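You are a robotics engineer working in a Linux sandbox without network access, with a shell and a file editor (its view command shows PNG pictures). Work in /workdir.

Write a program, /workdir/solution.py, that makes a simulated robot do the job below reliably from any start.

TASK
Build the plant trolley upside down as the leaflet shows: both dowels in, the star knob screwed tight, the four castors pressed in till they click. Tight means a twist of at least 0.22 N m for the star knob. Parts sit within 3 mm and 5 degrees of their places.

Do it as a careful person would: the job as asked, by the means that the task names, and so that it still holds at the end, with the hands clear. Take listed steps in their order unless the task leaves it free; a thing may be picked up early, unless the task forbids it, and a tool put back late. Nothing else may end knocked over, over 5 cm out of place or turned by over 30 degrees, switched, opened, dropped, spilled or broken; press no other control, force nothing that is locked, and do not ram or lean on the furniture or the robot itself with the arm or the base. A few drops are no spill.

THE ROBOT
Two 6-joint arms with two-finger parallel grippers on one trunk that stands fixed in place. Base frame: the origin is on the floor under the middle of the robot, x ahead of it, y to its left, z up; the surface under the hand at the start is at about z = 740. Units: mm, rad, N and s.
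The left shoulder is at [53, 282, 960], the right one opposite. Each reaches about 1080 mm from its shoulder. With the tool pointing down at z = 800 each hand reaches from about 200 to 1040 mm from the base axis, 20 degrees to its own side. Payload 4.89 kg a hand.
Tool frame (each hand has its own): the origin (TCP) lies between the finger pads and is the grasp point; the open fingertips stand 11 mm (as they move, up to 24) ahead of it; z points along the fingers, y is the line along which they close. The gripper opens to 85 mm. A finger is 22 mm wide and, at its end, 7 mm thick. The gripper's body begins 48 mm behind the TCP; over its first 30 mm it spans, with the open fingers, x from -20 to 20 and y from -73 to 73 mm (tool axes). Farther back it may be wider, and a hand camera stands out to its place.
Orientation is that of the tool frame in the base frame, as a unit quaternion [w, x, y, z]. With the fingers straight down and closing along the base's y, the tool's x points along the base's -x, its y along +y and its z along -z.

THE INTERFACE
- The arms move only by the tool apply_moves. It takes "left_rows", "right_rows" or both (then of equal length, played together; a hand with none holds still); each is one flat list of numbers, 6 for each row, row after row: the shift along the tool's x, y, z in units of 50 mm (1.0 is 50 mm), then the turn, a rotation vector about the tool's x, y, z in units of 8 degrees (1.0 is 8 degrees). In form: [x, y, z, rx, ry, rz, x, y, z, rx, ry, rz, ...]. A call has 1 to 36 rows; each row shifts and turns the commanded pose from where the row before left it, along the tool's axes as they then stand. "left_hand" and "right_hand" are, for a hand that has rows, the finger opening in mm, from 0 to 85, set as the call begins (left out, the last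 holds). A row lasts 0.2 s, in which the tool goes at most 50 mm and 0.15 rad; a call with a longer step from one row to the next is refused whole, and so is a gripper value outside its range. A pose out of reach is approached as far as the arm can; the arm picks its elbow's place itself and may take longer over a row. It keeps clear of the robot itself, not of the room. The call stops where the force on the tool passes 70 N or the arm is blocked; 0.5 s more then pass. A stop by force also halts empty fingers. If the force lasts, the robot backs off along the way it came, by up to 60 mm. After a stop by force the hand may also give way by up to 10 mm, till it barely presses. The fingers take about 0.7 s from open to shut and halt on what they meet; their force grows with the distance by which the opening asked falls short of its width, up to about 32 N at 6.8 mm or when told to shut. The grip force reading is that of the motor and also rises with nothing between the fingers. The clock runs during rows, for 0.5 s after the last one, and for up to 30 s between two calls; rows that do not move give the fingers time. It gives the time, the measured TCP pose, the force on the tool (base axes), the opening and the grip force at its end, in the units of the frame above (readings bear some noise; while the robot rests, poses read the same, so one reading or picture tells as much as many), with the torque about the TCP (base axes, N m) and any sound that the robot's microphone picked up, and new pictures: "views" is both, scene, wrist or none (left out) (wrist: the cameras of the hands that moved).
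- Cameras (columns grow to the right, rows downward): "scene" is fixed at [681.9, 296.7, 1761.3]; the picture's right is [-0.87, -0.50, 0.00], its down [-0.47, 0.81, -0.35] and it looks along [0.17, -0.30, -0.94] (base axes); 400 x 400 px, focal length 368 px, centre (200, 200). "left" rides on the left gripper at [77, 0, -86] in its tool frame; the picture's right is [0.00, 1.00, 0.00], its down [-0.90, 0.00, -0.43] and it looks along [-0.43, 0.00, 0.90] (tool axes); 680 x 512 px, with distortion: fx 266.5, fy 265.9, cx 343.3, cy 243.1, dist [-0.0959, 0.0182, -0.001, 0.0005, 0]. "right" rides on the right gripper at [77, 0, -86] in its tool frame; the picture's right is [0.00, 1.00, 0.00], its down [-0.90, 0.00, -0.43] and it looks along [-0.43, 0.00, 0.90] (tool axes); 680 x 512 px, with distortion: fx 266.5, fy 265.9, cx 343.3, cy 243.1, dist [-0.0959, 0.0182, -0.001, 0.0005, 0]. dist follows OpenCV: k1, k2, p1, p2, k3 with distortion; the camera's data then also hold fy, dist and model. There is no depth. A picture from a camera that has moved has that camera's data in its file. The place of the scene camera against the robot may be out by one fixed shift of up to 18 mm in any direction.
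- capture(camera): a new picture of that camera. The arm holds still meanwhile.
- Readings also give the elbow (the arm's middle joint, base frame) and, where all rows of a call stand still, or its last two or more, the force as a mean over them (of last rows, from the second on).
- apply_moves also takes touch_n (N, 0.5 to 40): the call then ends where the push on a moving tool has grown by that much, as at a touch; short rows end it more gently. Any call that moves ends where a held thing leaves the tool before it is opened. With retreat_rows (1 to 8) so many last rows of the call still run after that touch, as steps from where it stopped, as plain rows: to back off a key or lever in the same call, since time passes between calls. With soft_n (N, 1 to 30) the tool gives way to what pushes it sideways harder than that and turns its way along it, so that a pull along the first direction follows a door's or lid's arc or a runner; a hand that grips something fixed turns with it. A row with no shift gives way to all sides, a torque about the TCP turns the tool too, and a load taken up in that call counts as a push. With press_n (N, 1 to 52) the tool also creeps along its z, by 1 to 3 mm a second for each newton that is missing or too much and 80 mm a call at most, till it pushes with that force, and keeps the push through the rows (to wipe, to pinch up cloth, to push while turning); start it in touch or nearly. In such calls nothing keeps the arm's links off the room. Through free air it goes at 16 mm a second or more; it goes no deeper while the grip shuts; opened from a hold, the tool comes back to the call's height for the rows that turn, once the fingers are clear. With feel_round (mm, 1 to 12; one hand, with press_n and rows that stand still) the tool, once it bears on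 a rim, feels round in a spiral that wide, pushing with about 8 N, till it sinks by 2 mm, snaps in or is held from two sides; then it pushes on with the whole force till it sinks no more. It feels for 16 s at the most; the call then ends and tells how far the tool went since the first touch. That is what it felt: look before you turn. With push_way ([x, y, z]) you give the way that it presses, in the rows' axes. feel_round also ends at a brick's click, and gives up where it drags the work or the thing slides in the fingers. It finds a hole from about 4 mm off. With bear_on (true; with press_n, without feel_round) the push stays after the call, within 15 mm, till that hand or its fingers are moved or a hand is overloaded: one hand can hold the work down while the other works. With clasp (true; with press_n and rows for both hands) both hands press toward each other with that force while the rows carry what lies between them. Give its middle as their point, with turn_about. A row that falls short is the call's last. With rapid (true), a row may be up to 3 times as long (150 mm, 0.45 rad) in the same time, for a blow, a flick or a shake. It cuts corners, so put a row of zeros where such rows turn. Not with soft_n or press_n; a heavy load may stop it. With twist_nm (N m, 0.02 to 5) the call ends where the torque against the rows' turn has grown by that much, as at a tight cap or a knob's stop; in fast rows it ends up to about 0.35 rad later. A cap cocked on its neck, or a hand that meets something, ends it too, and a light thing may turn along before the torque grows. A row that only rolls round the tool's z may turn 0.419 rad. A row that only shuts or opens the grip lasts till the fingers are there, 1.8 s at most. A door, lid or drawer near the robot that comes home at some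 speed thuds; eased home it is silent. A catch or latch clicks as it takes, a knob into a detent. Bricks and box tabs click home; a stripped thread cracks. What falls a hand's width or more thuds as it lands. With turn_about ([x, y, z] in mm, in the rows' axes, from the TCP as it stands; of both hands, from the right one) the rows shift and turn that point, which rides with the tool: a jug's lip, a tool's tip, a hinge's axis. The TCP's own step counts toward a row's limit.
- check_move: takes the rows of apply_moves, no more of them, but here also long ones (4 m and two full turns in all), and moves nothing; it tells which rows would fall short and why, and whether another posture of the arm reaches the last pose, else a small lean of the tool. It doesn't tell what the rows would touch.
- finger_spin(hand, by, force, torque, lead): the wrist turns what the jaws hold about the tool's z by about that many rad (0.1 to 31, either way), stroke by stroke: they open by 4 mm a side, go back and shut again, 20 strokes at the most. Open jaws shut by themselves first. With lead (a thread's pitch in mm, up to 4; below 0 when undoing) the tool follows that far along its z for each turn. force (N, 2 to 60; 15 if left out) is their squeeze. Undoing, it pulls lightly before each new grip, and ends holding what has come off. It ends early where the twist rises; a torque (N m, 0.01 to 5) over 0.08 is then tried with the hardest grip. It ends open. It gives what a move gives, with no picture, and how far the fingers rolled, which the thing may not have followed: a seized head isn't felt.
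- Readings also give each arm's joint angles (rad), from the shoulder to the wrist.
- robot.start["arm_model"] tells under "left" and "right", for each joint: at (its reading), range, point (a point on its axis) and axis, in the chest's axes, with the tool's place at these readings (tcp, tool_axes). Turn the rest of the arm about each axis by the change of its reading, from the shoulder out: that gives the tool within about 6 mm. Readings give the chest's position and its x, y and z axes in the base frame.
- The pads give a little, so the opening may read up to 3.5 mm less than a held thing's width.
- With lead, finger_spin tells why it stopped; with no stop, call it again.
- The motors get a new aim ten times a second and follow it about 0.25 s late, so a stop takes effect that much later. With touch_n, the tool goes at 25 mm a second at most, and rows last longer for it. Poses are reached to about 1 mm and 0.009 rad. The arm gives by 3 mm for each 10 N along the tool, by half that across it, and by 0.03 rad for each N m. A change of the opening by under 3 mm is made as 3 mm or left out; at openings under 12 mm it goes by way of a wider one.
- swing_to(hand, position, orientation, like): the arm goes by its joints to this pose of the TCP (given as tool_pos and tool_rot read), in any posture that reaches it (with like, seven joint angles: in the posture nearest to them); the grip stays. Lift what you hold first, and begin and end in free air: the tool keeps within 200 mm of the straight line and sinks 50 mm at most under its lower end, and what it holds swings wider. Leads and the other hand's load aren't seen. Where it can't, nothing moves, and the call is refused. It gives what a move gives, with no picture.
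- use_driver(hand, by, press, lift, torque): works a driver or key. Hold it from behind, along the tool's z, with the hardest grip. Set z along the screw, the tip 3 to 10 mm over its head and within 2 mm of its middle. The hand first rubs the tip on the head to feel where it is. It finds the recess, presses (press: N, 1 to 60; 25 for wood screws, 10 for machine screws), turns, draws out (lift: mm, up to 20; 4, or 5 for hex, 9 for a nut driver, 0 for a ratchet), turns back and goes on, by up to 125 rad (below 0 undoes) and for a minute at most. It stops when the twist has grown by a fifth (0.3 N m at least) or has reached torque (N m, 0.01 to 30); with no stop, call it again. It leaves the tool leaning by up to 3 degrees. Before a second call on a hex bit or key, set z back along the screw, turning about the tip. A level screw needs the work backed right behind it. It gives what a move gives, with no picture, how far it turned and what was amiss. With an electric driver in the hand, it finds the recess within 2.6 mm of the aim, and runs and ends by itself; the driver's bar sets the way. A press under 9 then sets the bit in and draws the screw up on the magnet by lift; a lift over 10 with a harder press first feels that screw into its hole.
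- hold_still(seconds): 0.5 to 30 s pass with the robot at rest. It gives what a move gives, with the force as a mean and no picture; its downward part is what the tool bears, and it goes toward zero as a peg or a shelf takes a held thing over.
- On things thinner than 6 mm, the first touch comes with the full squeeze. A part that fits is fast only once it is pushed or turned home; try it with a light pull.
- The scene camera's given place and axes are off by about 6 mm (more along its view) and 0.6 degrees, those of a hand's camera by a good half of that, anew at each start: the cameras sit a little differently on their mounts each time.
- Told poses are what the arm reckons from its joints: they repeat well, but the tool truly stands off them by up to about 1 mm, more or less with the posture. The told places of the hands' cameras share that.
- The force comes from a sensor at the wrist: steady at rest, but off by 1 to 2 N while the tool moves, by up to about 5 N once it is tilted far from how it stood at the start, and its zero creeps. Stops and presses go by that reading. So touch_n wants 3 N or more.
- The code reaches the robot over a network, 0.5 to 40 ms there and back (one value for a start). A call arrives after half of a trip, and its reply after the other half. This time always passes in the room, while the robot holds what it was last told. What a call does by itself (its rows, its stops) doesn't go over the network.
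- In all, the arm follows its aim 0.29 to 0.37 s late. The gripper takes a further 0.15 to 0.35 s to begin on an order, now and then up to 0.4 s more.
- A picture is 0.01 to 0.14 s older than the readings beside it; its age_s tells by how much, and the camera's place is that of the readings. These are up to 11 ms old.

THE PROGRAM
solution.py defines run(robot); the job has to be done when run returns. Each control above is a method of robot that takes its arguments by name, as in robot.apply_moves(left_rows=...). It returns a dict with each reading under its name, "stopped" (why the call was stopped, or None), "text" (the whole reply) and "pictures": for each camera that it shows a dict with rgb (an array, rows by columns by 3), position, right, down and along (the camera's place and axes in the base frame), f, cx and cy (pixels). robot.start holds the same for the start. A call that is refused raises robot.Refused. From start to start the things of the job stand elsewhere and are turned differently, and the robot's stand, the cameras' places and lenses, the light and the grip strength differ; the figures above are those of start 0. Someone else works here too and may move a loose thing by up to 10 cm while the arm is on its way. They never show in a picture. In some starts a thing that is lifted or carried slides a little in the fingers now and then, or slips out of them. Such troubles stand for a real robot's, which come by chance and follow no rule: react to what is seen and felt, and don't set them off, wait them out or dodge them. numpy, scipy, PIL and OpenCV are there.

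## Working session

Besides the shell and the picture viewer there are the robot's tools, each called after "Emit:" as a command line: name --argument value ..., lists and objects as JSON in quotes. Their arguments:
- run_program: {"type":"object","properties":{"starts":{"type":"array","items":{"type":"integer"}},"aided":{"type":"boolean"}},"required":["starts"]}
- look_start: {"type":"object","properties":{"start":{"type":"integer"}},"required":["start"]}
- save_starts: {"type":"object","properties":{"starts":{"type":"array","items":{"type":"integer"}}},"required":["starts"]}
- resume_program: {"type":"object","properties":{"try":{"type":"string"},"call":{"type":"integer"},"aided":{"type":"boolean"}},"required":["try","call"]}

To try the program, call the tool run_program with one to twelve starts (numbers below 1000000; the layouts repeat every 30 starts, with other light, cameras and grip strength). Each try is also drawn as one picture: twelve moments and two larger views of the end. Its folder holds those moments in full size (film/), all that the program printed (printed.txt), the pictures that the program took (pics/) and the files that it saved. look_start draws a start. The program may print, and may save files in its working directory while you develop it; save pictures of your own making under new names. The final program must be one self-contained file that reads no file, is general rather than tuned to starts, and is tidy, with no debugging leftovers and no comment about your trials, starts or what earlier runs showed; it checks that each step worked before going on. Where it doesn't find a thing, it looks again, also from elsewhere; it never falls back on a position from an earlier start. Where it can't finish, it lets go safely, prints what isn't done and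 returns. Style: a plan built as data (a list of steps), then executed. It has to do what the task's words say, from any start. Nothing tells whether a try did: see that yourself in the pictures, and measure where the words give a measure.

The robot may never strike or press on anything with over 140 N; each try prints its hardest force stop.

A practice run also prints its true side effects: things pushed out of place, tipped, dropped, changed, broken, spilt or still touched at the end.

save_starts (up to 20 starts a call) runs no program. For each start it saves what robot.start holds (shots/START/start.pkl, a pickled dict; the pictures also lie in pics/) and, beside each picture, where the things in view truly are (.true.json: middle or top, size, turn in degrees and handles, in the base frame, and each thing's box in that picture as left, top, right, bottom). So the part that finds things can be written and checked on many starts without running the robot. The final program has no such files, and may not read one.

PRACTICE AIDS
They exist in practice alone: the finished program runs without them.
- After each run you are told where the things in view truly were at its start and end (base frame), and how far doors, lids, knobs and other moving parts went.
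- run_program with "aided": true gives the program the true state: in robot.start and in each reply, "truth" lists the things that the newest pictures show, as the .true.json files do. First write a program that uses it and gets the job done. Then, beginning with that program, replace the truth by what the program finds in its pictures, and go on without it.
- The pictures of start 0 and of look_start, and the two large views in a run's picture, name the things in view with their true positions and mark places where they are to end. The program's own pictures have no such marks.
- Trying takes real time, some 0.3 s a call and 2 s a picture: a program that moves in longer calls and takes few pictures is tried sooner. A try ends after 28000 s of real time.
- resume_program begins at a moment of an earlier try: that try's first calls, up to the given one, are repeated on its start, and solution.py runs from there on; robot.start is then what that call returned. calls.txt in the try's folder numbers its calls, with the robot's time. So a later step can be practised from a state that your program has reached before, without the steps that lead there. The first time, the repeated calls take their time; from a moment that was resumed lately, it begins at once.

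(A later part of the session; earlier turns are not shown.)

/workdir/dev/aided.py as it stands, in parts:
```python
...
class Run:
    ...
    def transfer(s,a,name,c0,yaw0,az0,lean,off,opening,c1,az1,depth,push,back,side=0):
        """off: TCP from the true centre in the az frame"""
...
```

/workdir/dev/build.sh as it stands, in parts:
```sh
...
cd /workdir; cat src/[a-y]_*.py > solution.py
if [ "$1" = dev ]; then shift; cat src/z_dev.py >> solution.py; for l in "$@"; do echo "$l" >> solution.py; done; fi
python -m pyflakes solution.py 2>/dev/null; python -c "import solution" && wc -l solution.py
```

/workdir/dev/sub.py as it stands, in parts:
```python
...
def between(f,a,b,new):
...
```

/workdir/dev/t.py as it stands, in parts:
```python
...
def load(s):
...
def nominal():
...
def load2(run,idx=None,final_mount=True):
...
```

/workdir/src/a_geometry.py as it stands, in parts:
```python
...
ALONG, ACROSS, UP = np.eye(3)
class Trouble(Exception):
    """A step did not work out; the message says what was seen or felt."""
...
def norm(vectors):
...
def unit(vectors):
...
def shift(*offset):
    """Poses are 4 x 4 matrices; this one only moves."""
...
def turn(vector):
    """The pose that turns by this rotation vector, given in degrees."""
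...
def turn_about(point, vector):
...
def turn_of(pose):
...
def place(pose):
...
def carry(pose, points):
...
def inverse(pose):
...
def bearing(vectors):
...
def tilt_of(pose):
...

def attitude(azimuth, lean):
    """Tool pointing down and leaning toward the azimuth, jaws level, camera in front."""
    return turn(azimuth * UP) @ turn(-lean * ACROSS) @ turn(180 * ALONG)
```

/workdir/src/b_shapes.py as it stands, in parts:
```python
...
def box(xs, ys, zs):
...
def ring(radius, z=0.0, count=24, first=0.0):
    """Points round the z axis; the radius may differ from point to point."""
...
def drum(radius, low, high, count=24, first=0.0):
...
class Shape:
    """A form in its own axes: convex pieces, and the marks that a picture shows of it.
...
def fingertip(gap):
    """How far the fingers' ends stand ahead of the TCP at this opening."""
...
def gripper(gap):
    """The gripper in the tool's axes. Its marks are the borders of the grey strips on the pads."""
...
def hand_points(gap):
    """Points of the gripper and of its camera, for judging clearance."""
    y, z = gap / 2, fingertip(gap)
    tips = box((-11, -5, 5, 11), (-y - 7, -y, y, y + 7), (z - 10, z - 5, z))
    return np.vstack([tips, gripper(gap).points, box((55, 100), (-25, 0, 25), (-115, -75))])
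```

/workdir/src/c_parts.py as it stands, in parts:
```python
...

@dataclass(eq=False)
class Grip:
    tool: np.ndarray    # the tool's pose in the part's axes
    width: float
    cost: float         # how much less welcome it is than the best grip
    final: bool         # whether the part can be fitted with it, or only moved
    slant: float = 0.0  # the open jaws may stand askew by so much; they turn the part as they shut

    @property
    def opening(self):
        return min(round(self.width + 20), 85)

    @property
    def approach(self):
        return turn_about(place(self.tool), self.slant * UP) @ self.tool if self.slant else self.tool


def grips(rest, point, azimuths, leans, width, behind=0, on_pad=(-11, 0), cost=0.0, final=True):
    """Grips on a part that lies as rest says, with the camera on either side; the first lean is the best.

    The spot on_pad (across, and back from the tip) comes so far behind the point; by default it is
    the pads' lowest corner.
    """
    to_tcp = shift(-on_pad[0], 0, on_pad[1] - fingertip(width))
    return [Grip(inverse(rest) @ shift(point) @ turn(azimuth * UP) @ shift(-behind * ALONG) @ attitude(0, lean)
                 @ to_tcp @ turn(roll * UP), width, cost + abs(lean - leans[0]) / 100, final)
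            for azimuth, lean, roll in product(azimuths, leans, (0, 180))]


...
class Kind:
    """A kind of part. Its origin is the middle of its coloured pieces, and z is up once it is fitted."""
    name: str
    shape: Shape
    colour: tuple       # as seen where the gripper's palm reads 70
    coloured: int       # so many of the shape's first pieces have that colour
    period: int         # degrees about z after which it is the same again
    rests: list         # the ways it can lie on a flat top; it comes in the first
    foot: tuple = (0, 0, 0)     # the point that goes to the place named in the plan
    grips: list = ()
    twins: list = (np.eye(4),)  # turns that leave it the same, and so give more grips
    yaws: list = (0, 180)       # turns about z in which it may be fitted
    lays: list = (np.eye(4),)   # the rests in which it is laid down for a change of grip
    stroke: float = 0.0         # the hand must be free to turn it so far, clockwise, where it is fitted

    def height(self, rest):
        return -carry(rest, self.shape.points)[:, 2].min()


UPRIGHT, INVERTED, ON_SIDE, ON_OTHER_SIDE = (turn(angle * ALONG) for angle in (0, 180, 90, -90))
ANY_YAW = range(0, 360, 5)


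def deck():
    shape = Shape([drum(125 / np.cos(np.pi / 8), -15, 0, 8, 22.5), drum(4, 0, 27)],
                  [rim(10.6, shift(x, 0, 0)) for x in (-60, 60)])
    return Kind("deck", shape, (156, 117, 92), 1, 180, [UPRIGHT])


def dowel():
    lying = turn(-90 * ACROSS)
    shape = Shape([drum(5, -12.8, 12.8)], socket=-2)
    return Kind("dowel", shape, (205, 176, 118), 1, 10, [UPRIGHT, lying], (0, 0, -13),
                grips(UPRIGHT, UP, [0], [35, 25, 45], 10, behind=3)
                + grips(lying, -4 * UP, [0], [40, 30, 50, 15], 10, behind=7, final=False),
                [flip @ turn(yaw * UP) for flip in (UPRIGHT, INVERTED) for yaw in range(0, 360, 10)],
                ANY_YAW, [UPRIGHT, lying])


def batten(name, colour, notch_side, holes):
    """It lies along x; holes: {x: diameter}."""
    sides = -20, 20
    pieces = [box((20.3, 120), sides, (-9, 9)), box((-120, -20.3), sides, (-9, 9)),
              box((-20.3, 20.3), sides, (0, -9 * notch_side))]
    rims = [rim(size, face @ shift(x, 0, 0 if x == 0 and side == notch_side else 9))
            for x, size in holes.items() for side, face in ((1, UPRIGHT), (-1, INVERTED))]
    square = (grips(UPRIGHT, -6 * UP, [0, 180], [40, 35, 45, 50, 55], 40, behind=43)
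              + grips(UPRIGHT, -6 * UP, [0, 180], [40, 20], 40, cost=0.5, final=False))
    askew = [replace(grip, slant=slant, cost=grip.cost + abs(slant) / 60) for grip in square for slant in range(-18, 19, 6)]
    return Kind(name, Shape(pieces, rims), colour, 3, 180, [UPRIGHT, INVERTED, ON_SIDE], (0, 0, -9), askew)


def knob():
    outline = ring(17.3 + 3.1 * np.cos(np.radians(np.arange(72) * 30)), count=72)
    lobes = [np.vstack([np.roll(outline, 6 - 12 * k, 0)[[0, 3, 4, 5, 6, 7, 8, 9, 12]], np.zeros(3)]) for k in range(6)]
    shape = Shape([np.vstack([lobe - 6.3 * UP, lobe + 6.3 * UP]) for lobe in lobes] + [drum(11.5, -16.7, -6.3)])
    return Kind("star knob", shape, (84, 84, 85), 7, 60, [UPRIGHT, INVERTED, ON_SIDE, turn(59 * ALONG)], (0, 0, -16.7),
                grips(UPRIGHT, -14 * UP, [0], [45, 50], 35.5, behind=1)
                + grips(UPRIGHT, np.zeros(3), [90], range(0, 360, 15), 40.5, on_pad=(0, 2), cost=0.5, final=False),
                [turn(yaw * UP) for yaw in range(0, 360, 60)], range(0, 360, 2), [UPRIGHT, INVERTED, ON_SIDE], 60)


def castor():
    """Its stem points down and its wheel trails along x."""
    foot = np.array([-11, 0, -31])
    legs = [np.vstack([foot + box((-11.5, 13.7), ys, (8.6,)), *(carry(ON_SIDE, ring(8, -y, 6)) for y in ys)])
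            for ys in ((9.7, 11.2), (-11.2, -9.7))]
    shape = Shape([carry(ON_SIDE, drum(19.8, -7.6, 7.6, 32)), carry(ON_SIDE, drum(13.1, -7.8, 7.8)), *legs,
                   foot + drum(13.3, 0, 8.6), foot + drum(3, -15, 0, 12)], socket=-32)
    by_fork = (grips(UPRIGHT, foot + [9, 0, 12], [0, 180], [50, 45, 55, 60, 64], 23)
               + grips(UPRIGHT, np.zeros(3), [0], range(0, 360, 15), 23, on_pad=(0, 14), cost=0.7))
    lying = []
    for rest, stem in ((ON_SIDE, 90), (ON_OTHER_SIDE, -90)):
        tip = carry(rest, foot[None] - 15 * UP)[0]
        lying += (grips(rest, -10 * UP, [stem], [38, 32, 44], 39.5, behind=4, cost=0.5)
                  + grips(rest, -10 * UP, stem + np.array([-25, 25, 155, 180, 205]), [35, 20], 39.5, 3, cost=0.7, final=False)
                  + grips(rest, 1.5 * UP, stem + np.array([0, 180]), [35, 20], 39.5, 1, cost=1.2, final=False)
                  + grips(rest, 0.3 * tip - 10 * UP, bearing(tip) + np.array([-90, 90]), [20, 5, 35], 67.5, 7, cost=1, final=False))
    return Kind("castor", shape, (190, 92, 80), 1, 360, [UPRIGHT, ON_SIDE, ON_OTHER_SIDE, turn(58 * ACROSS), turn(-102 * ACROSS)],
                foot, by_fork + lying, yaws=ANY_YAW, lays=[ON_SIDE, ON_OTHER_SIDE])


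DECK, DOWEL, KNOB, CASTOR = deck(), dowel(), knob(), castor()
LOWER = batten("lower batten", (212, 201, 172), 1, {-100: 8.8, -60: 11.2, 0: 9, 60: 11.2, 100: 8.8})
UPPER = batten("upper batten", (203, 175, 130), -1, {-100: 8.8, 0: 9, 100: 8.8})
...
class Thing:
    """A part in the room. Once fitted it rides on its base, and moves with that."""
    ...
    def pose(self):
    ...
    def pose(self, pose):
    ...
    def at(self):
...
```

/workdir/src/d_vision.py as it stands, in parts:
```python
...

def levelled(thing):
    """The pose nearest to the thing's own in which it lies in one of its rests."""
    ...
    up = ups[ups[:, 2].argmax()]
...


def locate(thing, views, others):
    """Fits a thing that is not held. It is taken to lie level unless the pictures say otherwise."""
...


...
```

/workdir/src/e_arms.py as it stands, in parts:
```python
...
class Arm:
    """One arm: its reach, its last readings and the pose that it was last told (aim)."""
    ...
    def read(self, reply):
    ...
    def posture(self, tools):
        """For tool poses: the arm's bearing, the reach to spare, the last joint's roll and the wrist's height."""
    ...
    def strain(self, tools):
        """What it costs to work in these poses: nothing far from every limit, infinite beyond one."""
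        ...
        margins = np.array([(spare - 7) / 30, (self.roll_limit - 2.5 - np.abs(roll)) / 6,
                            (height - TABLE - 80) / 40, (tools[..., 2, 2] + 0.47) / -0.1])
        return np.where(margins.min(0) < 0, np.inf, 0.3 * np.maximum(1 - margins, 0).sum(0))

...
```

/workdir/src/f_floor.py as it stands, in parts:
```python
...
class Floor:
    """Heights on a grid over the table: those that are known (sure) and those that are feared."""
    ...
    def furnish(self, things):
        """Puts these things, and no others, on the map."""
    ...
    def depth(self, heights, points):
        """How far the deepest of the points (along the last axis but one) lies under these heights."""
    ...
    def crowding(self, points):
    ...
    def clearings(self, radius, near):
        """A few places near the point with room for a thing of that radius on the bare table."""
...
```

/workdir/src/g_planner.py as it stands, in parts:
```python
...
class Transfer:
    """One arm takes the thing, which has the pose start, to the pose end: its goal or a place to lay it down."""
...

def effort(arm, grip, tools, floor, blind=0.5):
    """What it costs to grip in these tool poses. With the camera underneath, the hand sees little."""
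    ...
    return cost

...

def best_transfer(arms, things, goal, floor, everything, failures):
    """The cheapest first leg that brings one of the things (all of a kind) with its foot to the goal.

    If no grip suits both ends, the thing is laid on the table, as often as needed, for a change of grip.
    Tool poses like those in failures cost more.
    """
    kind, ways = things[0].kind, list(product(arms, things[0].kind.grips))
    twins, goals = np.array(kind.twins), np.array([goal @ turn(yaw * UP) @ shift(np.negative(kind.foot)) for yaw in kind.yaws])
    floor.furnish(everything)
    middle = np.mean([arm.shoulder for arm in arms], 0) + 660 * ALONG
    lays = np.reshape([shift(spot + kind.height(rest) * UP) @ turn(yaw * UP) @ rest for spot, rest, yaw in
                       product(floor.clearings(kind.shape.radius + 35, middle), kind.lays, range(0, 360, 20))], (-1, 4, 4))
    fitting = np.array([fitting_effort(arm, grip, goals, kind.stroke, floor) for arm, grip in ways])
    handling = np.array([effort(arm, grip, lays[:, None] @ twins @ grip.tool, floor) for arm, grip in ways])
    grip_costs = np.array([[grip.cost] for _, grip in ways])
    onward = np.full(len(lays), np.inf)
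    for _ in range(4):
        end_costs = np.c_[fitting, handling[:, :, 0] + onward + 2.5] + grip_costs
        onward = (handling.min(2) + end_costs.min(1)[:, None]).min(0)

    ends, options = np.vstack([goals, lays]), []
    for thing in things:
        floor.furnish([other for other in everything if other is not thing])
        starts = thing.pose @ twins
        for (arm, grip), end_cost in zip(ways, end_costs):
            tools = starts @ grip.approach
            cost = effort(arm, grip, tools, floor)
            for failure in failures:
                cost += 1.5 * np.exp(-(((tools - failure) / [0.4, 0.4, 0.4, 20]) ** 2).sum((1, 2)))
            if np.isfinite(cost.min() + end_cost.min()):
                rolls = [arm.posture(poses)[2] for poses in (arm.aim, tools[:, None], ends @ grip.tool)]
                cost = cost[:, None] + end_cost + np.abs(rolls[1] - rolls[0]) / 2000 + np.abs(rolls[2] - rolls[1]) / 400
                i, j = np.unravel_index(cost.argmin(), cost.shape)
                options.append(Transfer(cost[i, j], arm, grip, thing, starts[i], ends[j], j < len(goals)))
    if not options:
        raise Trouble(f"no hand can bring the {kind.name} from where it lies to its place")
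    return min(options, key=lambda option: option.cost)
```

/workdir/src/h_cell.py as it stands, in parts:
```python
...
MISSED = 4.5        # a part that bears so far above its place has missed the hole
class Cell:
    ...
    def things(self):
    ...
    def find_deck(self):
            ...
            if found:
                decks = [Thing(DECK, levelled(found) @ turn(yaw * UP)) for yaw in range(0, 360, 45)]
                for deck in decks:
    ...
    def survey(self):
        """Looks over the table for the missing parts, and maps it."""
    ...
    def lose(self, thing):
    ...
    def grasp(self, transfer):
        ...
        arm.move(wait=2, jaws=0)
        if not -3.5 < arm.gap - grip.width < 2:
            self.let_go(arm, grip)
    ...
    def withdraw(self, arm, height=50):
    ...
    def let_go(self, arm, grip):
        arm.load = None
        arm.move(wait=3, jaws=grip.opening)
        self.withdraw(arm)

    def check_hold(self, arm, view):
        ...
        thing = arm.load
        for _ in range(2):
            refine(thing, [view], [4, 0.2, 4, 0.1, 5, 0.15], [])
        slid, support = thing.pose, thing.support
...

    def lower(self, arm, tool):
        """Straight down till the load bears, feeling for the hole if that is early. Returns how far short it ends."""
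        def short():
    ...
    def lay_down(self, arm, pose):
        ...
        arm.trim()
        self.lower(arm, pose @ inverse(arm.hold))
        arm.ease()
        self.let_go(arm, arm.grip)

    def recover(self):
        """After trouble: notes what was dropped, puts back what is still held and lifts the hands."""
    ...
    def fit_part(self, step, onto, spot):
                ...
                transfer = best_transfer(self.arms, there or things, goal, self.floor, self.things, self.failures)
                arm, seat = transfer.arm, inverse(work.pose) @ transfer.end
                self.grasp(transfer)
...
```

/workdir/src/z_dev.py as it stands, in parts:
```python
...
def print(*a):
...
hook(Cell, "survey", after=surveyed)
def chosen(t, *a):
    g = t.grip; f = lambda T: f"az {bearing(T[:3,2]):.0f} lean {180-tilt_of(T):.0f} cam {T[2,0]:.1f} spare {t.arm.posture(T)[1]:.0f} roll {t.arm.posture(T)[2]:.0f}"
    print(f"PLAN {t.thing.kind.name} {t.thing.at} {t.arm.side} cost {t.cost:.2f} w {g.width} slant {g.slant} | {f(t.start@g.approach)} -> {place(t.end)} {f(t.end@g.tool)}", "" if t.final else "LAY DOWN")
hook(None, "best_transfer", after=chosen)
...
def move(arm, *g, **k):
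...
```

View /tmp/m.png

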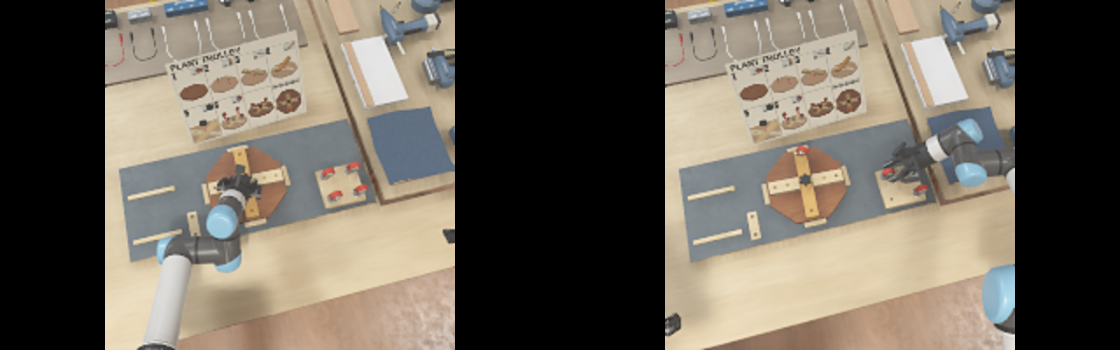

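```bash
cd /workdir; cat > /tmp/a.py <<'EOF'
from dev.sub import *
H='h_cell.py';G='g_planner.py';C='c_parts.py';B='b_shapes.py'
sub(B,'"""Points of the gripper and of its camera, for judging clearance."""','"""Points of the gripper, its camera and the wrist, for judging clearance."""')
sub(B,"    return np.vstack([tips, gripper(gap).points, box((55, 100), (-25, 0, 25), (-115, -75))])",
"    wrist = [ring(42, z, 12) for z in range(-270, -110, 30)]\n    return np.vstack([tips, gripper(gap).points, box((55, 100), (-25, 0, 25), (-115, -75)), *wrist])")
sub(C,'''they turn the part as they shut
''','''they turn the part as they shut
    play: float = 20.0  # by so much the open jaws are wider than the part
''')
sub(C,'min(round(self.width + 20), 85)','min(round(self.width + self.play), 85)')
sub(C,'''@dataclass(eq=False)
class Kind:''','''def pinch(width, points, axes):
    """Ways to take a part that lies awkwardly: poses at these points of it, whose y is the line that the jaws close on."""
    poses = []
    for point, axis in product(points, unit(np.array(axes, float))):
        onto_axis = shift(point)
        onto_axis[:3, :3] = Rotation.align_vectors([axis], [ACROSS])[0].as_matrix()
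        poses += [onto_axis @ turn(angle * ACROSS) @ turn(roll * UP) for angle, roll in product(range(0, 360, 12), (0, 180))]
    return width, np.array(poses)


@dataclass(eq=False)
class Kind:''')
sub(C,'''    twins: list''','''    pinches: list = ()
    twins: list''')
between(C,'def dowel():','def batten(','''def dowel():
    lying = turn(-90 * ACROSS)
    return Kind(
        "dowel", Shape([drum(5, -12.8, 12.8)], socket=-2), (205, 176, 118), 1, 10, [UPRIGHT, lying], (0, 0, -13),
        grips=grips(UPRIGHT, UP, [0], [35, 25, 45], 10, behind=3)
        + grips(lying, -4 * UP, [0], [40, 30, 50, 15], 10, behind=7, final=False),
        pinches=[pinch(10, np.outer((-7, 0, 7), UP), [ACROSS]), pinch(25.8, [np.zeros(3)], [UP])],
        twins=[flip @ turn(yaw * UP) for flip in (UPRIGHT, INVERTED) for yaw in range(0, 360, 10)],
        yaws=ANY_YAW, lays=[UPRIGHT, lying])


''')
sub(C,'''    return Kind(name, Shape(pieces, rims), colour, 3, 180, [UPRIGHT, INVERTED, ON_SIDE], (0, 0, -9), askew)''',
'''    along = np.outer((-100, -75, -40, 40, 75, 100), ALONG)
    return Kind(
        name, Shape(pieces, rims), colour, 3, 180, [UPRIGHT, INVERTED, ON_SIDE], (0, 0, -9),
        grips=askew + grips(ON_SIDE, shift_up(8), [0], [20], 18, final=False) * 0,
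        pinches=[pinch(40, along, [ACROSS]), pinch(18, [*along + 10 * ACROSS, *along - 10 * ACROSS], [UP])],
        lays=[UPRIGHT])'''.replace(' + grips(ON_SIDE, shift_up(8), [0], [20], 18, final=False) * 0','').replace(''',
        lays=[UPRIGHT])''',')'))
between(C,'    return Kind("star knob"','def castor','''    return Kind(
        "star knob", shape, (84, 84, 85), 7, 60, [UPRIGHT, INVERTED, ON_SIDE, turn(59 * ALONG)], (0, 0, -16.7),
        grips=grips(UPRIGHT, -14 * UP, [0], [45, 50], 35.5, behind=1)
        + grips(UPRIGHT, np.zeros(3), [90], range(0, 360, 15), 40.5, on_pad=(0, 2), cost=0.5, final=False),
        pinches=[pinch(35.5, [np.zeros(3)], [ACROSS]), pinch(23, [-12 * UP], ring(1, count=12)[:2]),
                 pinch(23, [-5.2 * UP + 6 * ALONG], [UP])],
        twins=[turn(yaw * UP) for yaw in range(0, 360, 60)],
        yaws=range(0, 360, 2), lays=[UPRIGHT, INVERTED, ON_SIDE], stroke=60)


''')
between(C,'    lying = []','DECK, DOWEL, KNOB','''    by_tread = [grip for rest, stem in ((ON_SIDE, 90), (ON_OTHER_SIDE, -90)) for grip in
                grips(rest, -10 * UP, [stem], [38, 32, 44], 39.5, behind=4, cost=0.5)
                + grips(rest, -10 * UP, stem + np.array([-25, 25, 155, 180, 205]), [35, 20], 39.5, 3, cost=0.7, final=False)]
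    tip, round_stem = foot - 15 * UP, ring(1)[:12]
    rests = [UPRIGHT, ON_SIDE, ON_OTHER_SIDE, turn(58 * ACROSS), turn(-102 * ACROSS)]
    return Kind(
        "castor", shape, (190, 92, 80), 1, 360, rests, foot, grips=by_fork + by_tread,
        pinches=[pinch(23, [np.zeros(3), foot / 2], [ACROSS]), pinch(39.5, [np.zeros(3)], carry(ON_SIDE, round_stem)),
                 pinch(26.4, [foot + 4 * UP], round_stem), pinch(6, [foot - 9 * UP], round_stem),
                 pinch(67.5, [0.3 * tip], [tip])],
        yaws=ANY_YAW, lays=rests[1:])


''')
between(G,'def effort(','def best_transfer(','''PAD_SPOTS = {(0, 9): 0.8, (0, 3.5): 1.1, (-8, 3): 1.3, (8, 3): 1.3}     # (across, back from the tip): cost
REGRIP = 2.5    # what it costs to lay a thing down and take it anew


def effort(arm, opening, tools, floor, blind=0.5, failures=()):
    """What it costs to grip in these tool poses; more with slanting jaws, the camera underneath, or like a failure."""
    cost = arm.strain(tools) + blind * (tools[..., 2, 0] < -0.1) + 6 * np.maximum(np.abs(tools[..., 2, 1]) - 0.15, 0)
    reached = np.isfinite(cost)
    cost[reached] += floor.crowding(carry(tools[reached], hand_points(opening)))
    for failure in failures:
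        cost += 2 * np.exp(-(((tools - failure) / [0.4, 0.4, 0.4, 20]) ** 2).sum((-1, -2)))
    return cost


def fitting_effort(arm, grip, goals, stroke, floor):
    if not grip.final:
        return np.full(len(goals), np.inf)
    tools = np.array([goals @ turn(-angle * UP) @ grip.tool for angle in {0, stroke}])
    unbroken = np.ptp(arm.posture(tools)[2], axis=0) < 150
    return np.where(unbroken, effort(arm, grip.opening, tools, floor, blind=3).sum(0), np.inf)


def makeshift_grips(arm, thing, floor, failures):
    """The pinches that best suit the thing where it lies now. They serve only to move it."""
    found = []
    for (width, poses), (across, back) in product(thing.kind.pinches, PAD_SPOTS):
        poses = np.reshape(np.array(thing.kind.twins)[:, None] @ poses, (-1, 4, 4)) @ shift(-across, 0, back - fingertip(width))
        in_room = thing.pose @ poses
        poses = poses[np.isfinite(arm.strain(in_room)) & (np.abs(in_room[:, 2, 1]) < 0.4)]
        x, y, z = np.moveaxis(carry(inverse(poses), thing.shape.points), -1, 0)
        in_the_way = (np.abs(x) < 13) & (z < fingertip(width) + 1.5) & (np.abs(y) > width / 2 + 1.2) | (z < -40)
        poses = poses[~in_the_way.any(1)]
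        for play, extra in ((20, 0.0), (9, 0.5)):
            grip = Grip(None, width, PAD_SPOTS[across, back] + extra, False, play=play)
            cost = effort(arm, grip.opening, thing.pose @ poses, floor, failures=failures)
            cost += (1 + (thing.pose @ poses)[:, 2, 2]) / 2
            found += [replace(grip, tool=pose) for pose in poses[np.argsort(cost)[:3]]]
    return found


''')
between(G,'def best_transfer(',None,'''def best_transfer(arms, things, goal, floor, everything, failures):
    """The cheapest first leg that brings one of the things (all of a kind) with its foot to the goal, or None.

    If no grip suits both ends well, the thing is laid on the table, as often as needed, for a change of grip.
    """
    kind = things[0].kind
    twins = np.array(kind.twins)
    goals = np.array([goal @ turn(yaw * UP) @ shift(np.negative(kind.foot)) for yaw in kind.yaws])

    def cheapest(ways, ends, end_costs, final):
        options = []
        for thing in things:
            floor.furnish([other for other in everything if other is not thing])
            starts = thing.pose @ twins
            for (arm, grip), end_cost in zip(ways, end_costs):
                tools = starts @ grip.approach
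                cost = effort(arm, grip.opening, tools, floor, failures=failures) + grip.cost
                if np.isfinite(cost.min() + end_cost.min(initial=np.inf)):
                    now, first, last = (arm.posture(poses)[2] for poses in (arm.aim, tools[:, None], ends @ grip.tool))
                    cost = cost[:, None] + end_cost + np.abs(first - now) / 2000 + np.abs(last - first) / 400
                    i, j = np.unravel_index(cost.argmin(), cost.shape)
                    options.append(Transfer(cost[i, j], arm, grip, thing, starts[i], ends[j], final))
        return sorted(options, key=lambda option: option.cost)[:1]

    ways = list(product(arms, kind.grips))
    floor.furnish(everything)
    fitting = np.array([fitting_effort(arm, grip, goals, kind.stroke, floor) for arm, grip in ways])
    options = cheapest(ways, goals, fitting, True)
    if options and options[0].cost < REGRIP:
        return options[0]

    floor.furnish([other for other in everything if other not in things[:1]])
    ways += [(arm, grip) for arm in arms for grip in makeshift_grips(arm, things[0], floor, failures)]
    floor.furnish(everything)
    spots = floor.clearings(kind.shape.radius + 35, np.mean([arm.shoulder for arm in arms], 0) + 660 * ALONG)
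    lays = np.reshape([shift(spot + kind.height(rest) * UP) @ turn(yaw * UP) @ rest
                       for spot, rest, yaw in product(spots, kind.lays, range(0, 360, 20))], (-1, 4, 4))
    laying = np.array([effort(arm, grip.opening, lays @ grip.tool, floor) for arm, grip in ways])
    laying = np.minimum(laying, 2 + laying / 10) + REGRIP
    taking = np.array([effort(arm, grip.opening, lays[:, None] @ twins @ grip.tool, floor).min(1) + grip.cost
                       for arm, grip in ways[:len(fitting)]])
    onward = np.full(len(lays), 12.0)
    for _ in range(3):
        rest_of_way = np.c_[fitting, laying[:len(fitting)] + onward].min(1)
        onward = np.minimum(onward, (taking + rest_of_way[:, None]).min(0))
    options += cheapest(ways, lays, laying + onward, False)
    return min(options, key=lambda option: option.cost, default=None)
''')
sub(H,'''                arm, seat = transfer.arm,''','''                if not transfer:
                    self.lose((there or things)[0])
                    raise Trouble(f"no hand reaches the {step.kind.name}")
                arm, seat = transfer.arm,''')
sub(H,'def lower(self, arm, tool):','def lower(self, arm, tool, feels=2):')
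sub(H,'''        for _ in range(2):
            if short() > MISSED:''','''        for _ in range(feels):
            if short() > MISSED:''')
sub(H,'self.lower(arm, pose @ inverse(arm.hold))','self.lower(arm, pose @ inverse(arm.hold), feels=int(pose is arm.origin))')
sub('z_dev.py','def chosen(t, *a):\n','def chosen(t, *a):\n    if not t: return\n')
sub('z_dev.py','w {g.width} slant','w {g.width} play {g.play} gc {g.cost:.1f} slant')
EOF
python /tmp/a.py; dev/build.sh dev; cat > dev/cover.py <<'EOF'
exec(open('/workdir/dev/t.py').read())
V=load2('025_start12',range(0,14));views=[V[i] for i in range(5,13)]
F=Floor();F.survey(views,V[13].things,V[13].things[0])
st=pickle.load(open('/workdir/shots/0/start.pkl','rb'));arms=[Arm(types.SimpleNamespace(start=st),s) for s in('left','right')]
N=nominal();T=lambda k,p,yaw:Thing(k,shift(p)@turn(yaw*UP))
asm=[N['deck'],T(LOWER,(965,40,779),90),T(UPPER,(965,40,779),0),T(KNOB,(965,40,804.7),0)]
cas=[T(CASTOR,(1075,35,819),-30),T(CASTOR,(961,132,819),-136),T(CASTOR,(961,-71,819),-100)]
def show(th,others,goal):
    t0=time.time();t=best_transfer(arms,[th],goal,F,others+[th],[])
    if not t: print(th.kind.name,th.at,'NONE');return
    g=t.grip;Tt=t.start@g.approach;F.furnish(others);P=carry(Tt,hand_points(g.opening))
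    f=lambda T: f"az {bearing(T[:3,2]):.0f} lean {180-tilt_of(T):.0f} cam {T[2,0]:.1f} slant {T[2,1]:.2f} spare {t.arm.posture(T)[1]:.0f}"
    print(th.kind.name,th.at.round(),t.arm.side[0],f"cost {t.cost:.1f} w {g.width} play {g.play} gc {g.cost:.1f} sure {F.depth(F.sure,P):.1f} feared {F.depth(F.feared,P):.1f} |",f(Tt),'->','FINAL' if t.final else f'lay up {t.end[2,:3].round(1)} '+f(t.end@g.tool),f'{time.time()-t0:.0f}s')
def posed(run,kind):
    L=pickle.load(open(f'/workdir/runs/{run}/log.pkl','rb'));return [Thing(kind,p) for n,p in L[-1]['things'] if n==kind.name and tilt_of(p)>20][0]
near=shift(865,40,788)
if __name__=='__main__':
    show(posed('025_start12',CASTOR),asm+cas,near)
    show(posed('026_start20',CASTOR),asm+cas,near)
    show(Thing(DOWEL,shift(980,262,760)@turn(-120*UP)@turn(90*ALONG)),[N[k] for k in('deck','low','up')],shift(965,-20,760))
    show(Thing(CASTOR,shift(1065,-10,790)@turn(-127*UP)@turn(-111*ACROSS)),asm,shift(1065,40,788))
    for k,g in ((N['c0'],shift(1065,40,788)),(N['knob'],shift(965,40,788))): show(k,asm[:3],g)
    for k,g in ((N['d0'],shift(965,100,760)),(N['low'],shift(965,40,770)@turn(90*UP))): show(k,asm[:1],g)
    for r in (INVERTED,ON_SIDE): 
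        show(Thing(UPPER,shift(720,100,740+UPPER.height(r))@turn(70*UP)@r),asm[:2],shift(965,40,770))
        show(Thing(KNOB,shift(900,-130,755+KNOB.height(r))@turn(70*UP)@r),asm[:3],shift(965,40,788))
EOF
python dev/cover.py
```

```text
1498 solution.py
castor [ 891. -360.  767.] r cost 8.4 w 67.5 play 20 gc 1.1 sure -8.0 feared 29.2 | az -86 lean 35 cam 0.6 slant -0.00 spare 94 -> lay up [0. 1. 0.] az -47 lean 35 cam 0.6 slant -0.00 spare 104 2s
castor [1081.  -83.  774.] r cost 44.0 w 23 play 20 gc 1.3 sure 33.2 feared 69.6 | az 7 lean 54 cam -0.8 slant 0.00 spare 8 -> lay up [ 1.   0.  -0.2] az -20 lean 54 cam -0.8 slant 0.00 spare 224 1s
dowel [980. 262. 760.] l cost 17.6 w 25.8 play 9 gc 1.6 sure 5.8 feared 14.8 | az 60 lean 60 cam 0.9 slant 0.00 spare 30 -> lay up [1. 0. 0.] az -130 lean 30 cam -0.5 slant 0.00 spare 208 5s
castor [1065.  -10.  790.] r cost 4.9 w 6 play 20 gc 1.3 sure -8.8 feared -6.9 | az 53 lean 45 cam 0.7 slant 0.00 spare 15 -> lay up [ 1.   0.  -0.2] az 80 lean 54 cam 0.8 slant 0.00 spare 244 2s
castor [ 845. -226.  803.] l cost 0.8 w 23 play 20.0 gc 0.1 sure -30.2 feared -13.2 | az -90 lean 55 cam 0.8 slant 0.00 spare 18 -> FINAL 0s
star knob [ 850. -130.  772.] l cost 0.6 w 35.5 play 20.0 gc 0.0 sure -5.1 feared -5.1 | az -60 lean 45 cam 0.7 slant 0.00 spare 102 -> FINAL 0s
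dowel [840. 230. 768.] l cost 0.5 w 10 play 20.0 gc 0.0 sure -14.7 feared 2.3 | az -60 lean 35 cam 0.6 slant 0.00 spare 216 -> FINAL 0s
lower batten [935. 302. 774.] l cost 0.9 w 40 play 20.0 gc 0.2 sure -15.6 feared -15.6 | az -12 lean 45 cam 0.7 slant 0.00 spare 237 -> FINAL 0s
upper batten [720. 100. 749.] NONE
star knob [ 900. -130.  761.] r cost 10.2 w 40.5 play 20.0 gc 2.6 sure -2.2 feared -1.9 | az -20 lean 30 cam -0.5 slant -0.00 spare 128 -> lay up [0. 1. 0.] az 130 lean 60 cam 0.9 slant 0.00 spare 79 3s
upper batten [720. 100. 760.] NONE
star knob [ 900. -130.  773.] r cost 7.7 w 23 play 20 gc 0.8 sure -16.3 feared -8.3 | az -25 lean 0 cam -0.0 slant -0.00 spare 37 -> lay up [0. 1. 0.] az -15 lean 0 cam -0.0 slant -0.00 spare 227 2s
```

```bash
cd /workdir; cat > /tmp/a.py <<'EOF'
from dev.sub import *
H='h_cell.py';G='g_planner.py';C='c_parts.py';E='e_arms.py'
between(C,'@dataclass(eq=False)\nclass Grip:','def grips(','''@dataclass(eq=False)
class Grip:
    tool: np.ndarray        # the tool's pose in the part's axes, with the jaws shut on it
    approach: np.ndarray    # the same before they shut; if they stand askew, they turn the part
    width: float
    cost: float             # how much less welcome it is than the best grip
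    final: bool             # whether the part can be fitted with it, or only moved
    play: float = 20.0      # by so much the open jaws are wider than the part

    @property
    def opening(self):
        return min(round(self.width + self.play), 85)


@dataclass
class Pinch:
    """A way to take a part that lies awkwardly: the jaws close on one of the points, along one of the axes."""
    width: float
    points: list
    axes: list


''')
between(C,'    return [Grip(inverse(rest)','@dataclass(eq=False)\nclass Kind:','''    found = []
    for azimuth, lean, roll in product(azimuths, leans, (0, 180)):
        spot = shift(point) @ turn(azimuth * UP) @ shift(-behind * ALONG) @ attitude(0, lean)
        tool = inverse(rest) @ spot @ to_tcp @ turn(roll * UP)
        found.append(Grip(tool, tool, width, cost + abs(lean - leans[0]) / 100, final))
    return found


''')
sub(C,'''    lays: list = (np.eye(4),)   # the rests in which it is laid down for a change of grip
''','''    lays: list = ()             # how it may be laid down for a change of grip; it settles into the nearest rest
''')
sub(C,'''        return -carry(rest, self.shape.points)[:, 2].min()
''','''        return -carry(rest, self.shape.points)[:, 2].min()

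    def levelled(self, pose):
        """The pose nearest to this one in which the part lies in one of its rests."""
        ups = np.array([(rest @ twin)[2, :3] for rest in self.rests for twin in self.twins]) @ pose[:3, :3].T
        return turn_about(place(pose), swing_onto(ups[ups[:, 2].argmax()], UP)) @ pose
''')
sub('a_geometry.py','def attitude(','''def swing_onto(direction, other):
    """The rotation vector of the least turn from one direction to the other."""
    return unit(np.cross(direction, other)) * np.degrees(np.arccos(np.clip(direction @ other, -1, 1)))


def attitude(''')
between('d_vision.py','def levelled(thing):','def locate(','')
sub('d_vision.py','levelled(thing)','thing.kind.levelled(thing.pose)',5)
sub(H,'levelled(found)','DECK.levelled(found.pose)')
sub(C,'[pinch(10, np.outer((-7, 0, 7), UP), [ACROSS]), pinch(25.8, [np.zeros(3)], [UP])]','[Pinch(10, np.outer((-7, 0, 7), UP), ring(1, count=72)), Pinch(25.8, [np.zeros(3)], [UP])]')
between(C,'    askew = [replace','def knob():','''    askew = [replace(grip, approach=turn_about(place(grip.tool), slant * UP) @ grip.tool, cost=grip.cost + abs(slant) / 60)
             for grip, slant in product(square, range(-18, 19, 6))]
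    on_edge = [grip for rest in (ON_SIDE, ON_OTHER_SIDE) for grip in
               grips(rest, 8 * UP, [0, 180], [10, 25], 18, behind=45, cost=0.5, final=False)]
    along = np.outer((-100, -75, -40, 40, 75, 100), ALONG)
    return Kind(
        name, Shape(pieces, rims), colour, 3, 180, [UPRIGHT, INVERTED, ON_SIDE, ON_OTHER_SIDE], (0, 0, -9),
        grips=askew + on_edge,
        pinches=[Pinch(40, along, [ACROSS]), Pinch(18, [*along + 10 * ACROSS, *along - 10 * ACROSS], [UP])],
        lays=[turn(angle * ALONG) for angle in (0, 43, -43, 108, -108)])


''')
sub(C,'''[pinch(35.5, [np.zeros(3)], [ACROSS]), pinch(23, [-12 * UP], ring(1, count=12)[:2]),
                 pinch(23, [-5.2 * UP + 6 * ALONG], [UP])]''','''[Pinch(35.5, [np.zeros(3)], ring(1, count=6, first=30)), Pinch(23, [-12 * UP], ring(1, count=72)),
                 Pinch(23, ring(6, -5.2, 6), [UP])]''')
sub(C,'ring(1)[:12]','ring(1, count=72)')
sub(C,'pinch(','Pinch(',9)
sub(C,'[0.3 * tip], [tip])','[0.3 * tip], [unit(tip)])')
between(G,'def makeshift_grips(','def best_transfer(','''def makeshift_grips(arm, thing, floor, failures):
    """For each of its pinches, the grips that best suit the thing where it lies now. They serve only to move it."""
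    hands = np.array([attitude(azimuth, lean) @ turn(tip * ALONG) @ turn(roll * UP) for azimuth, lean, tip, roll in
                      product(range(0, 360, 8), (0, 15, 30, 40, 50, 60), (0, -10, 10), (0, 180))])
    hands = turn(-turn_of(thing.pose)) @ hands
    found = []
    for pinch in thing.kind.pinches:
        axes = np.vstack([pinch.axes, np.negative(pinch.axes)])
        swings = np.array([swing_onto(hand[:3, 1], axes[(axes @ hand[:3, 1]).argmax()]) for hand in hands])
        near = norm(swings) < 15
        askew = np.array([shift(point) @ hand for point in pinch.points for hand in hands[near]]).reshape(-1, 4, 4)
        square = np.array([shift(point) @ turn(swing) @ hand for point in pinch.points
                           for hand, swing in zip(hands[near], swings[near])]).reshape(-1, 4, 4)
        misfit = np.tile(norm(swings[near]), len(pinch.points)) / 25
        for (across, back), spot_cost in PAD_SPOTS.items():
            to_tcp = shift(-across, 0, back - fingertip(pinch.width))
            x, y, z = np.moveaxis(carry(inverse(square @ to_tcp), thing.shape.points), -1, 0)
            in_the_way = (np.abs(x) < 13) & (z < fingertip(pinch.width) + 1.5) & (np.abs(y) > pinch.width / 2 + 1.2) | (z < -40)
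            for play, play_cost in ((20, 0.0), (10, 0.5)):
                grip = Grip(None, None, pinch.width, spot_cost + play_cost, False, play)
                cost = effort(arm, grip.opening, thing.pose @ askew @ to_tcp, floor, failures=failures) + misfit
                cost[in_the_way.any(1)] = np.inf
                found += [replace(grip, tool=square[i] @ to_tcp, approach=askew[i] @ to_tcp, cost=grip.cost + misfit[i])
                          for i in np.argsort(cost)[:3] if np.isfinite(cost[i])]
    return found


''')
sub(G,'''    taking = np.array([effort(arm, grip.opening, lays[:, None] @ twins @ grip.tool, floor)''','''    settled = np.reshape([kind.levelled(lay) for lay in lays], (-1, 1, 4, 4))
    taking = np.array([effort(arm, grip.opening, settled @ twins @ grip.tool, floor)''')
sub(E,'(tools[..., 2, 2] + 0.47) / -0.1]','(tools[..., 2, 2] + 0.28) / -0.25]')
sub(H,'if not -3.5 < arm.gap - grip.width < 2:','if not -3.5 < arm.gap - grip.width < (2 if transfer.final else 5):')
sub(H,'''        arm.move(wait=3, jaws=grip.opening)
        self.withdraw(arm)
''','''        arm.move(arm.aim @ shift(-20 * UP), wait=4, jaws=grip.opening, step=10, rest=0)
        self.withdraw(arm, 35)
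''')
sub(H,'''        self.let_go(arm, arm.grip)

    def recover''','''        arm.load.pose = arm.load.kind.levelled(arm.load.pose)
        self.let_go(arm, arm.grip)

    def recover''')
sub('z_dev.py',' slant {g.slant}',' askew {norm(turn_of(inverse(g.tool)@g.approach)):.0f}')
EOF
python /tmp/a.py; dev/build.sh dev; grep -n levelled src/*.py | cut -c1-150; sed -i 's/gc {g.cost:.1f} sure/gc {g.cost:.1f} askew {norm(turn_of(inverse(g.tool)@g.approach)):.0f} sure/' dev/cover.py; python dev/cover.py
```

```text
1513 solution.py
src/c_parts.py:62:    def levelled(self, pose):
src/d_vision.py:177:    before = Thing(thing.kind, thing.kind.levelled(thing.pose))
src/d_vision.py:179:    after = Thing(thing.kind, thing.kind.levelled(thing.pose))
src/g_planner.py:105:    settled = np.reshape([kind.levelled(lay) for lay in lays], (-1, 1, 4, 4))
src/h_cell.py:83:                decks = [Thing(DECK, DECK.levelled(found.pose) @ turn(yaw * UP)) for yaw in range(0, 360, 45)]
src/h_cell.py:250:        arm.load.pose = arm.load.kind.levelled(arm.load.pose)
castor [ 891. -360.  767.] r cost 8.4 w 67.5 play 20 gc 1.8 askew 12 sure -6.5 feared 22.7 | az -170 lean 10 cam 0.0 slant -0.17 spare 60 -> lay up [0. 1. 0.] az -47 lean 1 cam -0.0 slant -0.00 spare 103 5s
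castor [1081.  -83.  774.] r cost 13.8 w 23 play 20 gc 1.7 askew 11 sure 6.8 feared 6.8 | az 21 lean 51 cam -0.8 slant 0.11 spare 10 -> lay up [ 1.   0.  -0.2] az 20 lean 50 cam -0.8 slant 0.00 spare 295 2s
dowel [980. 262. 760.] l cost 9.9 w 10 play 10 gc 2.1 askew 7 sure -1.5 feared 8.7 | az -38 lean 17 cam -0.3 slant -0.00 spare 42 -> lay up [0. 0. 1.] az 80 lean 74 cam 1.0 slant -0.00 spare 46 5s
castor [1065.  -10.  790.] r cost 4.7 w 26.4 play 20 gc 1.0 askew 5 sure -6.6 feared -4.7 | az 48 lean 50 cam 0.8 slant 0.00 spare 9 -> lay up [ 1.   0.  -0.2] az 100 lean 59 cam 0.9 slant -0.00 spare 219 3s
castor [ 845. -226.  803.] l cost 0.8 w 23 play 20.0 gc 0.1 askew 0 sure -30.2 feared -13.2 | az -90 lean 55 cam 0.8 slant 0.00 spare 18 -> FINAL 0s
star knob [ 850. -130.  772.] l cost 0.6 w 35.5 play 20.0 gc 0.0 askew 0 sure -5.1 feared -5.1 | az -60 lean 45 cam 0.7 slant 0.00 spare 102 -> FINAL 0s
dowel [840. 230. 768.] l cost 0.5 w 10 play 20.0 gc 0.0 askew 0 sure -14.7 feared 2.3 | az -60 lean 35 cam 0.6 slant 0.00 spare 216 -> FINAL 0s
lower batten [935. 302. 774.] l cost 0.9 w 40 play 20.0 gc 0.2 askew 12 sure -15.6 feared -15.6 | az -12 lean 45 cam 0.7 slant 0.00 spare 237 -> FINAL 0s
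upper batten [720. 100. 749.] r cost 14.6 w 40 play 20 gc 0.9 askew 2 sure -3.5 feared -3.5 | az 153 lean 0 cam -0.0 slant 0.00 spare 52 -> lay up [ 0.  -1.  -0.3] az 90 lean 72 cam 0.0 slant 0.95 spare 239 3s
star knob [ 900. -130.  761.] r cost 9.9 w 40.5 play 20.0 gc 2.6 askew 0 sure -2.2 feared -1.9 | az -20 lean 30 cam -0.5 slant -0.00 spare 128 -> lay up [0. 1. 0.] az 130 lean 60 cam 0.9 slant 0.00 spare 79 3s
upper batten [720. 100. 760.] l cost 5.4 w 18 play 20.0 gc 0.5 askew 0 sure -29.4 feared -29.4 | az -110 lean 10 cam 0.2 slant 0.00 spare 195 -> lay up [0.  0.7 0.7] az -64 lean 48 cam 0.1 slant -0.73 spare 181 5s
star knob [ 900. -130.  773.] r cost 7.8 w 23 play 20 gc 0.9 askew 2 sure -8.5 feared -1.1 | az 72 lean 15 cam 0.3 slant 0.00 spare 76 -> lay up [0. 1. 0.] az 60 lean 15 cam 0.3 slant 0.00 spare 284 3s
```

```bash
cd /workdir && ls && ls runs | tail -20 && wc -l src/* && cat dev/build.sh
```

```text
dev
dev.txt
kin.py
pics
runs
shots
solution.py
src
start0
truth.py
018_start8
018_start9
019_start6
020_start10
020_start11
021_start10
022_start10
023_start10
024_start10
024_start11
025_start11
025_start12
025_start13
025_start14
025_start15
025_start16
026_start17
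026_start18
026_start19
026_start20
   91 src/a_geometry.py
  103 src/b_shapes.py
  177 src/c_parts.py
  256 src/d_vision.py
  142 src/e_arms.py
   67 src/f_floor.py
  113 src/g_planner.py
  413 src/h_cell.py
   42 src/i_plan.py
  109 src/z_dev.py
 1513 total
#!/bin/bash
# build.sh            -> final program;  build.sh dev ['python line' ...] -> with logging
cd /workdir; cat src/[a-y]_*.py > solution.py
if [ "$1" = dev ]; then shift; cat src/z_dev.py >> solution.py; for l in "$@"; do echo "$l" >> solution.py; done; fi
python -m pyflakes solution.py 2>/dev/null; python -c "import solution" && wc -l solution.py
```

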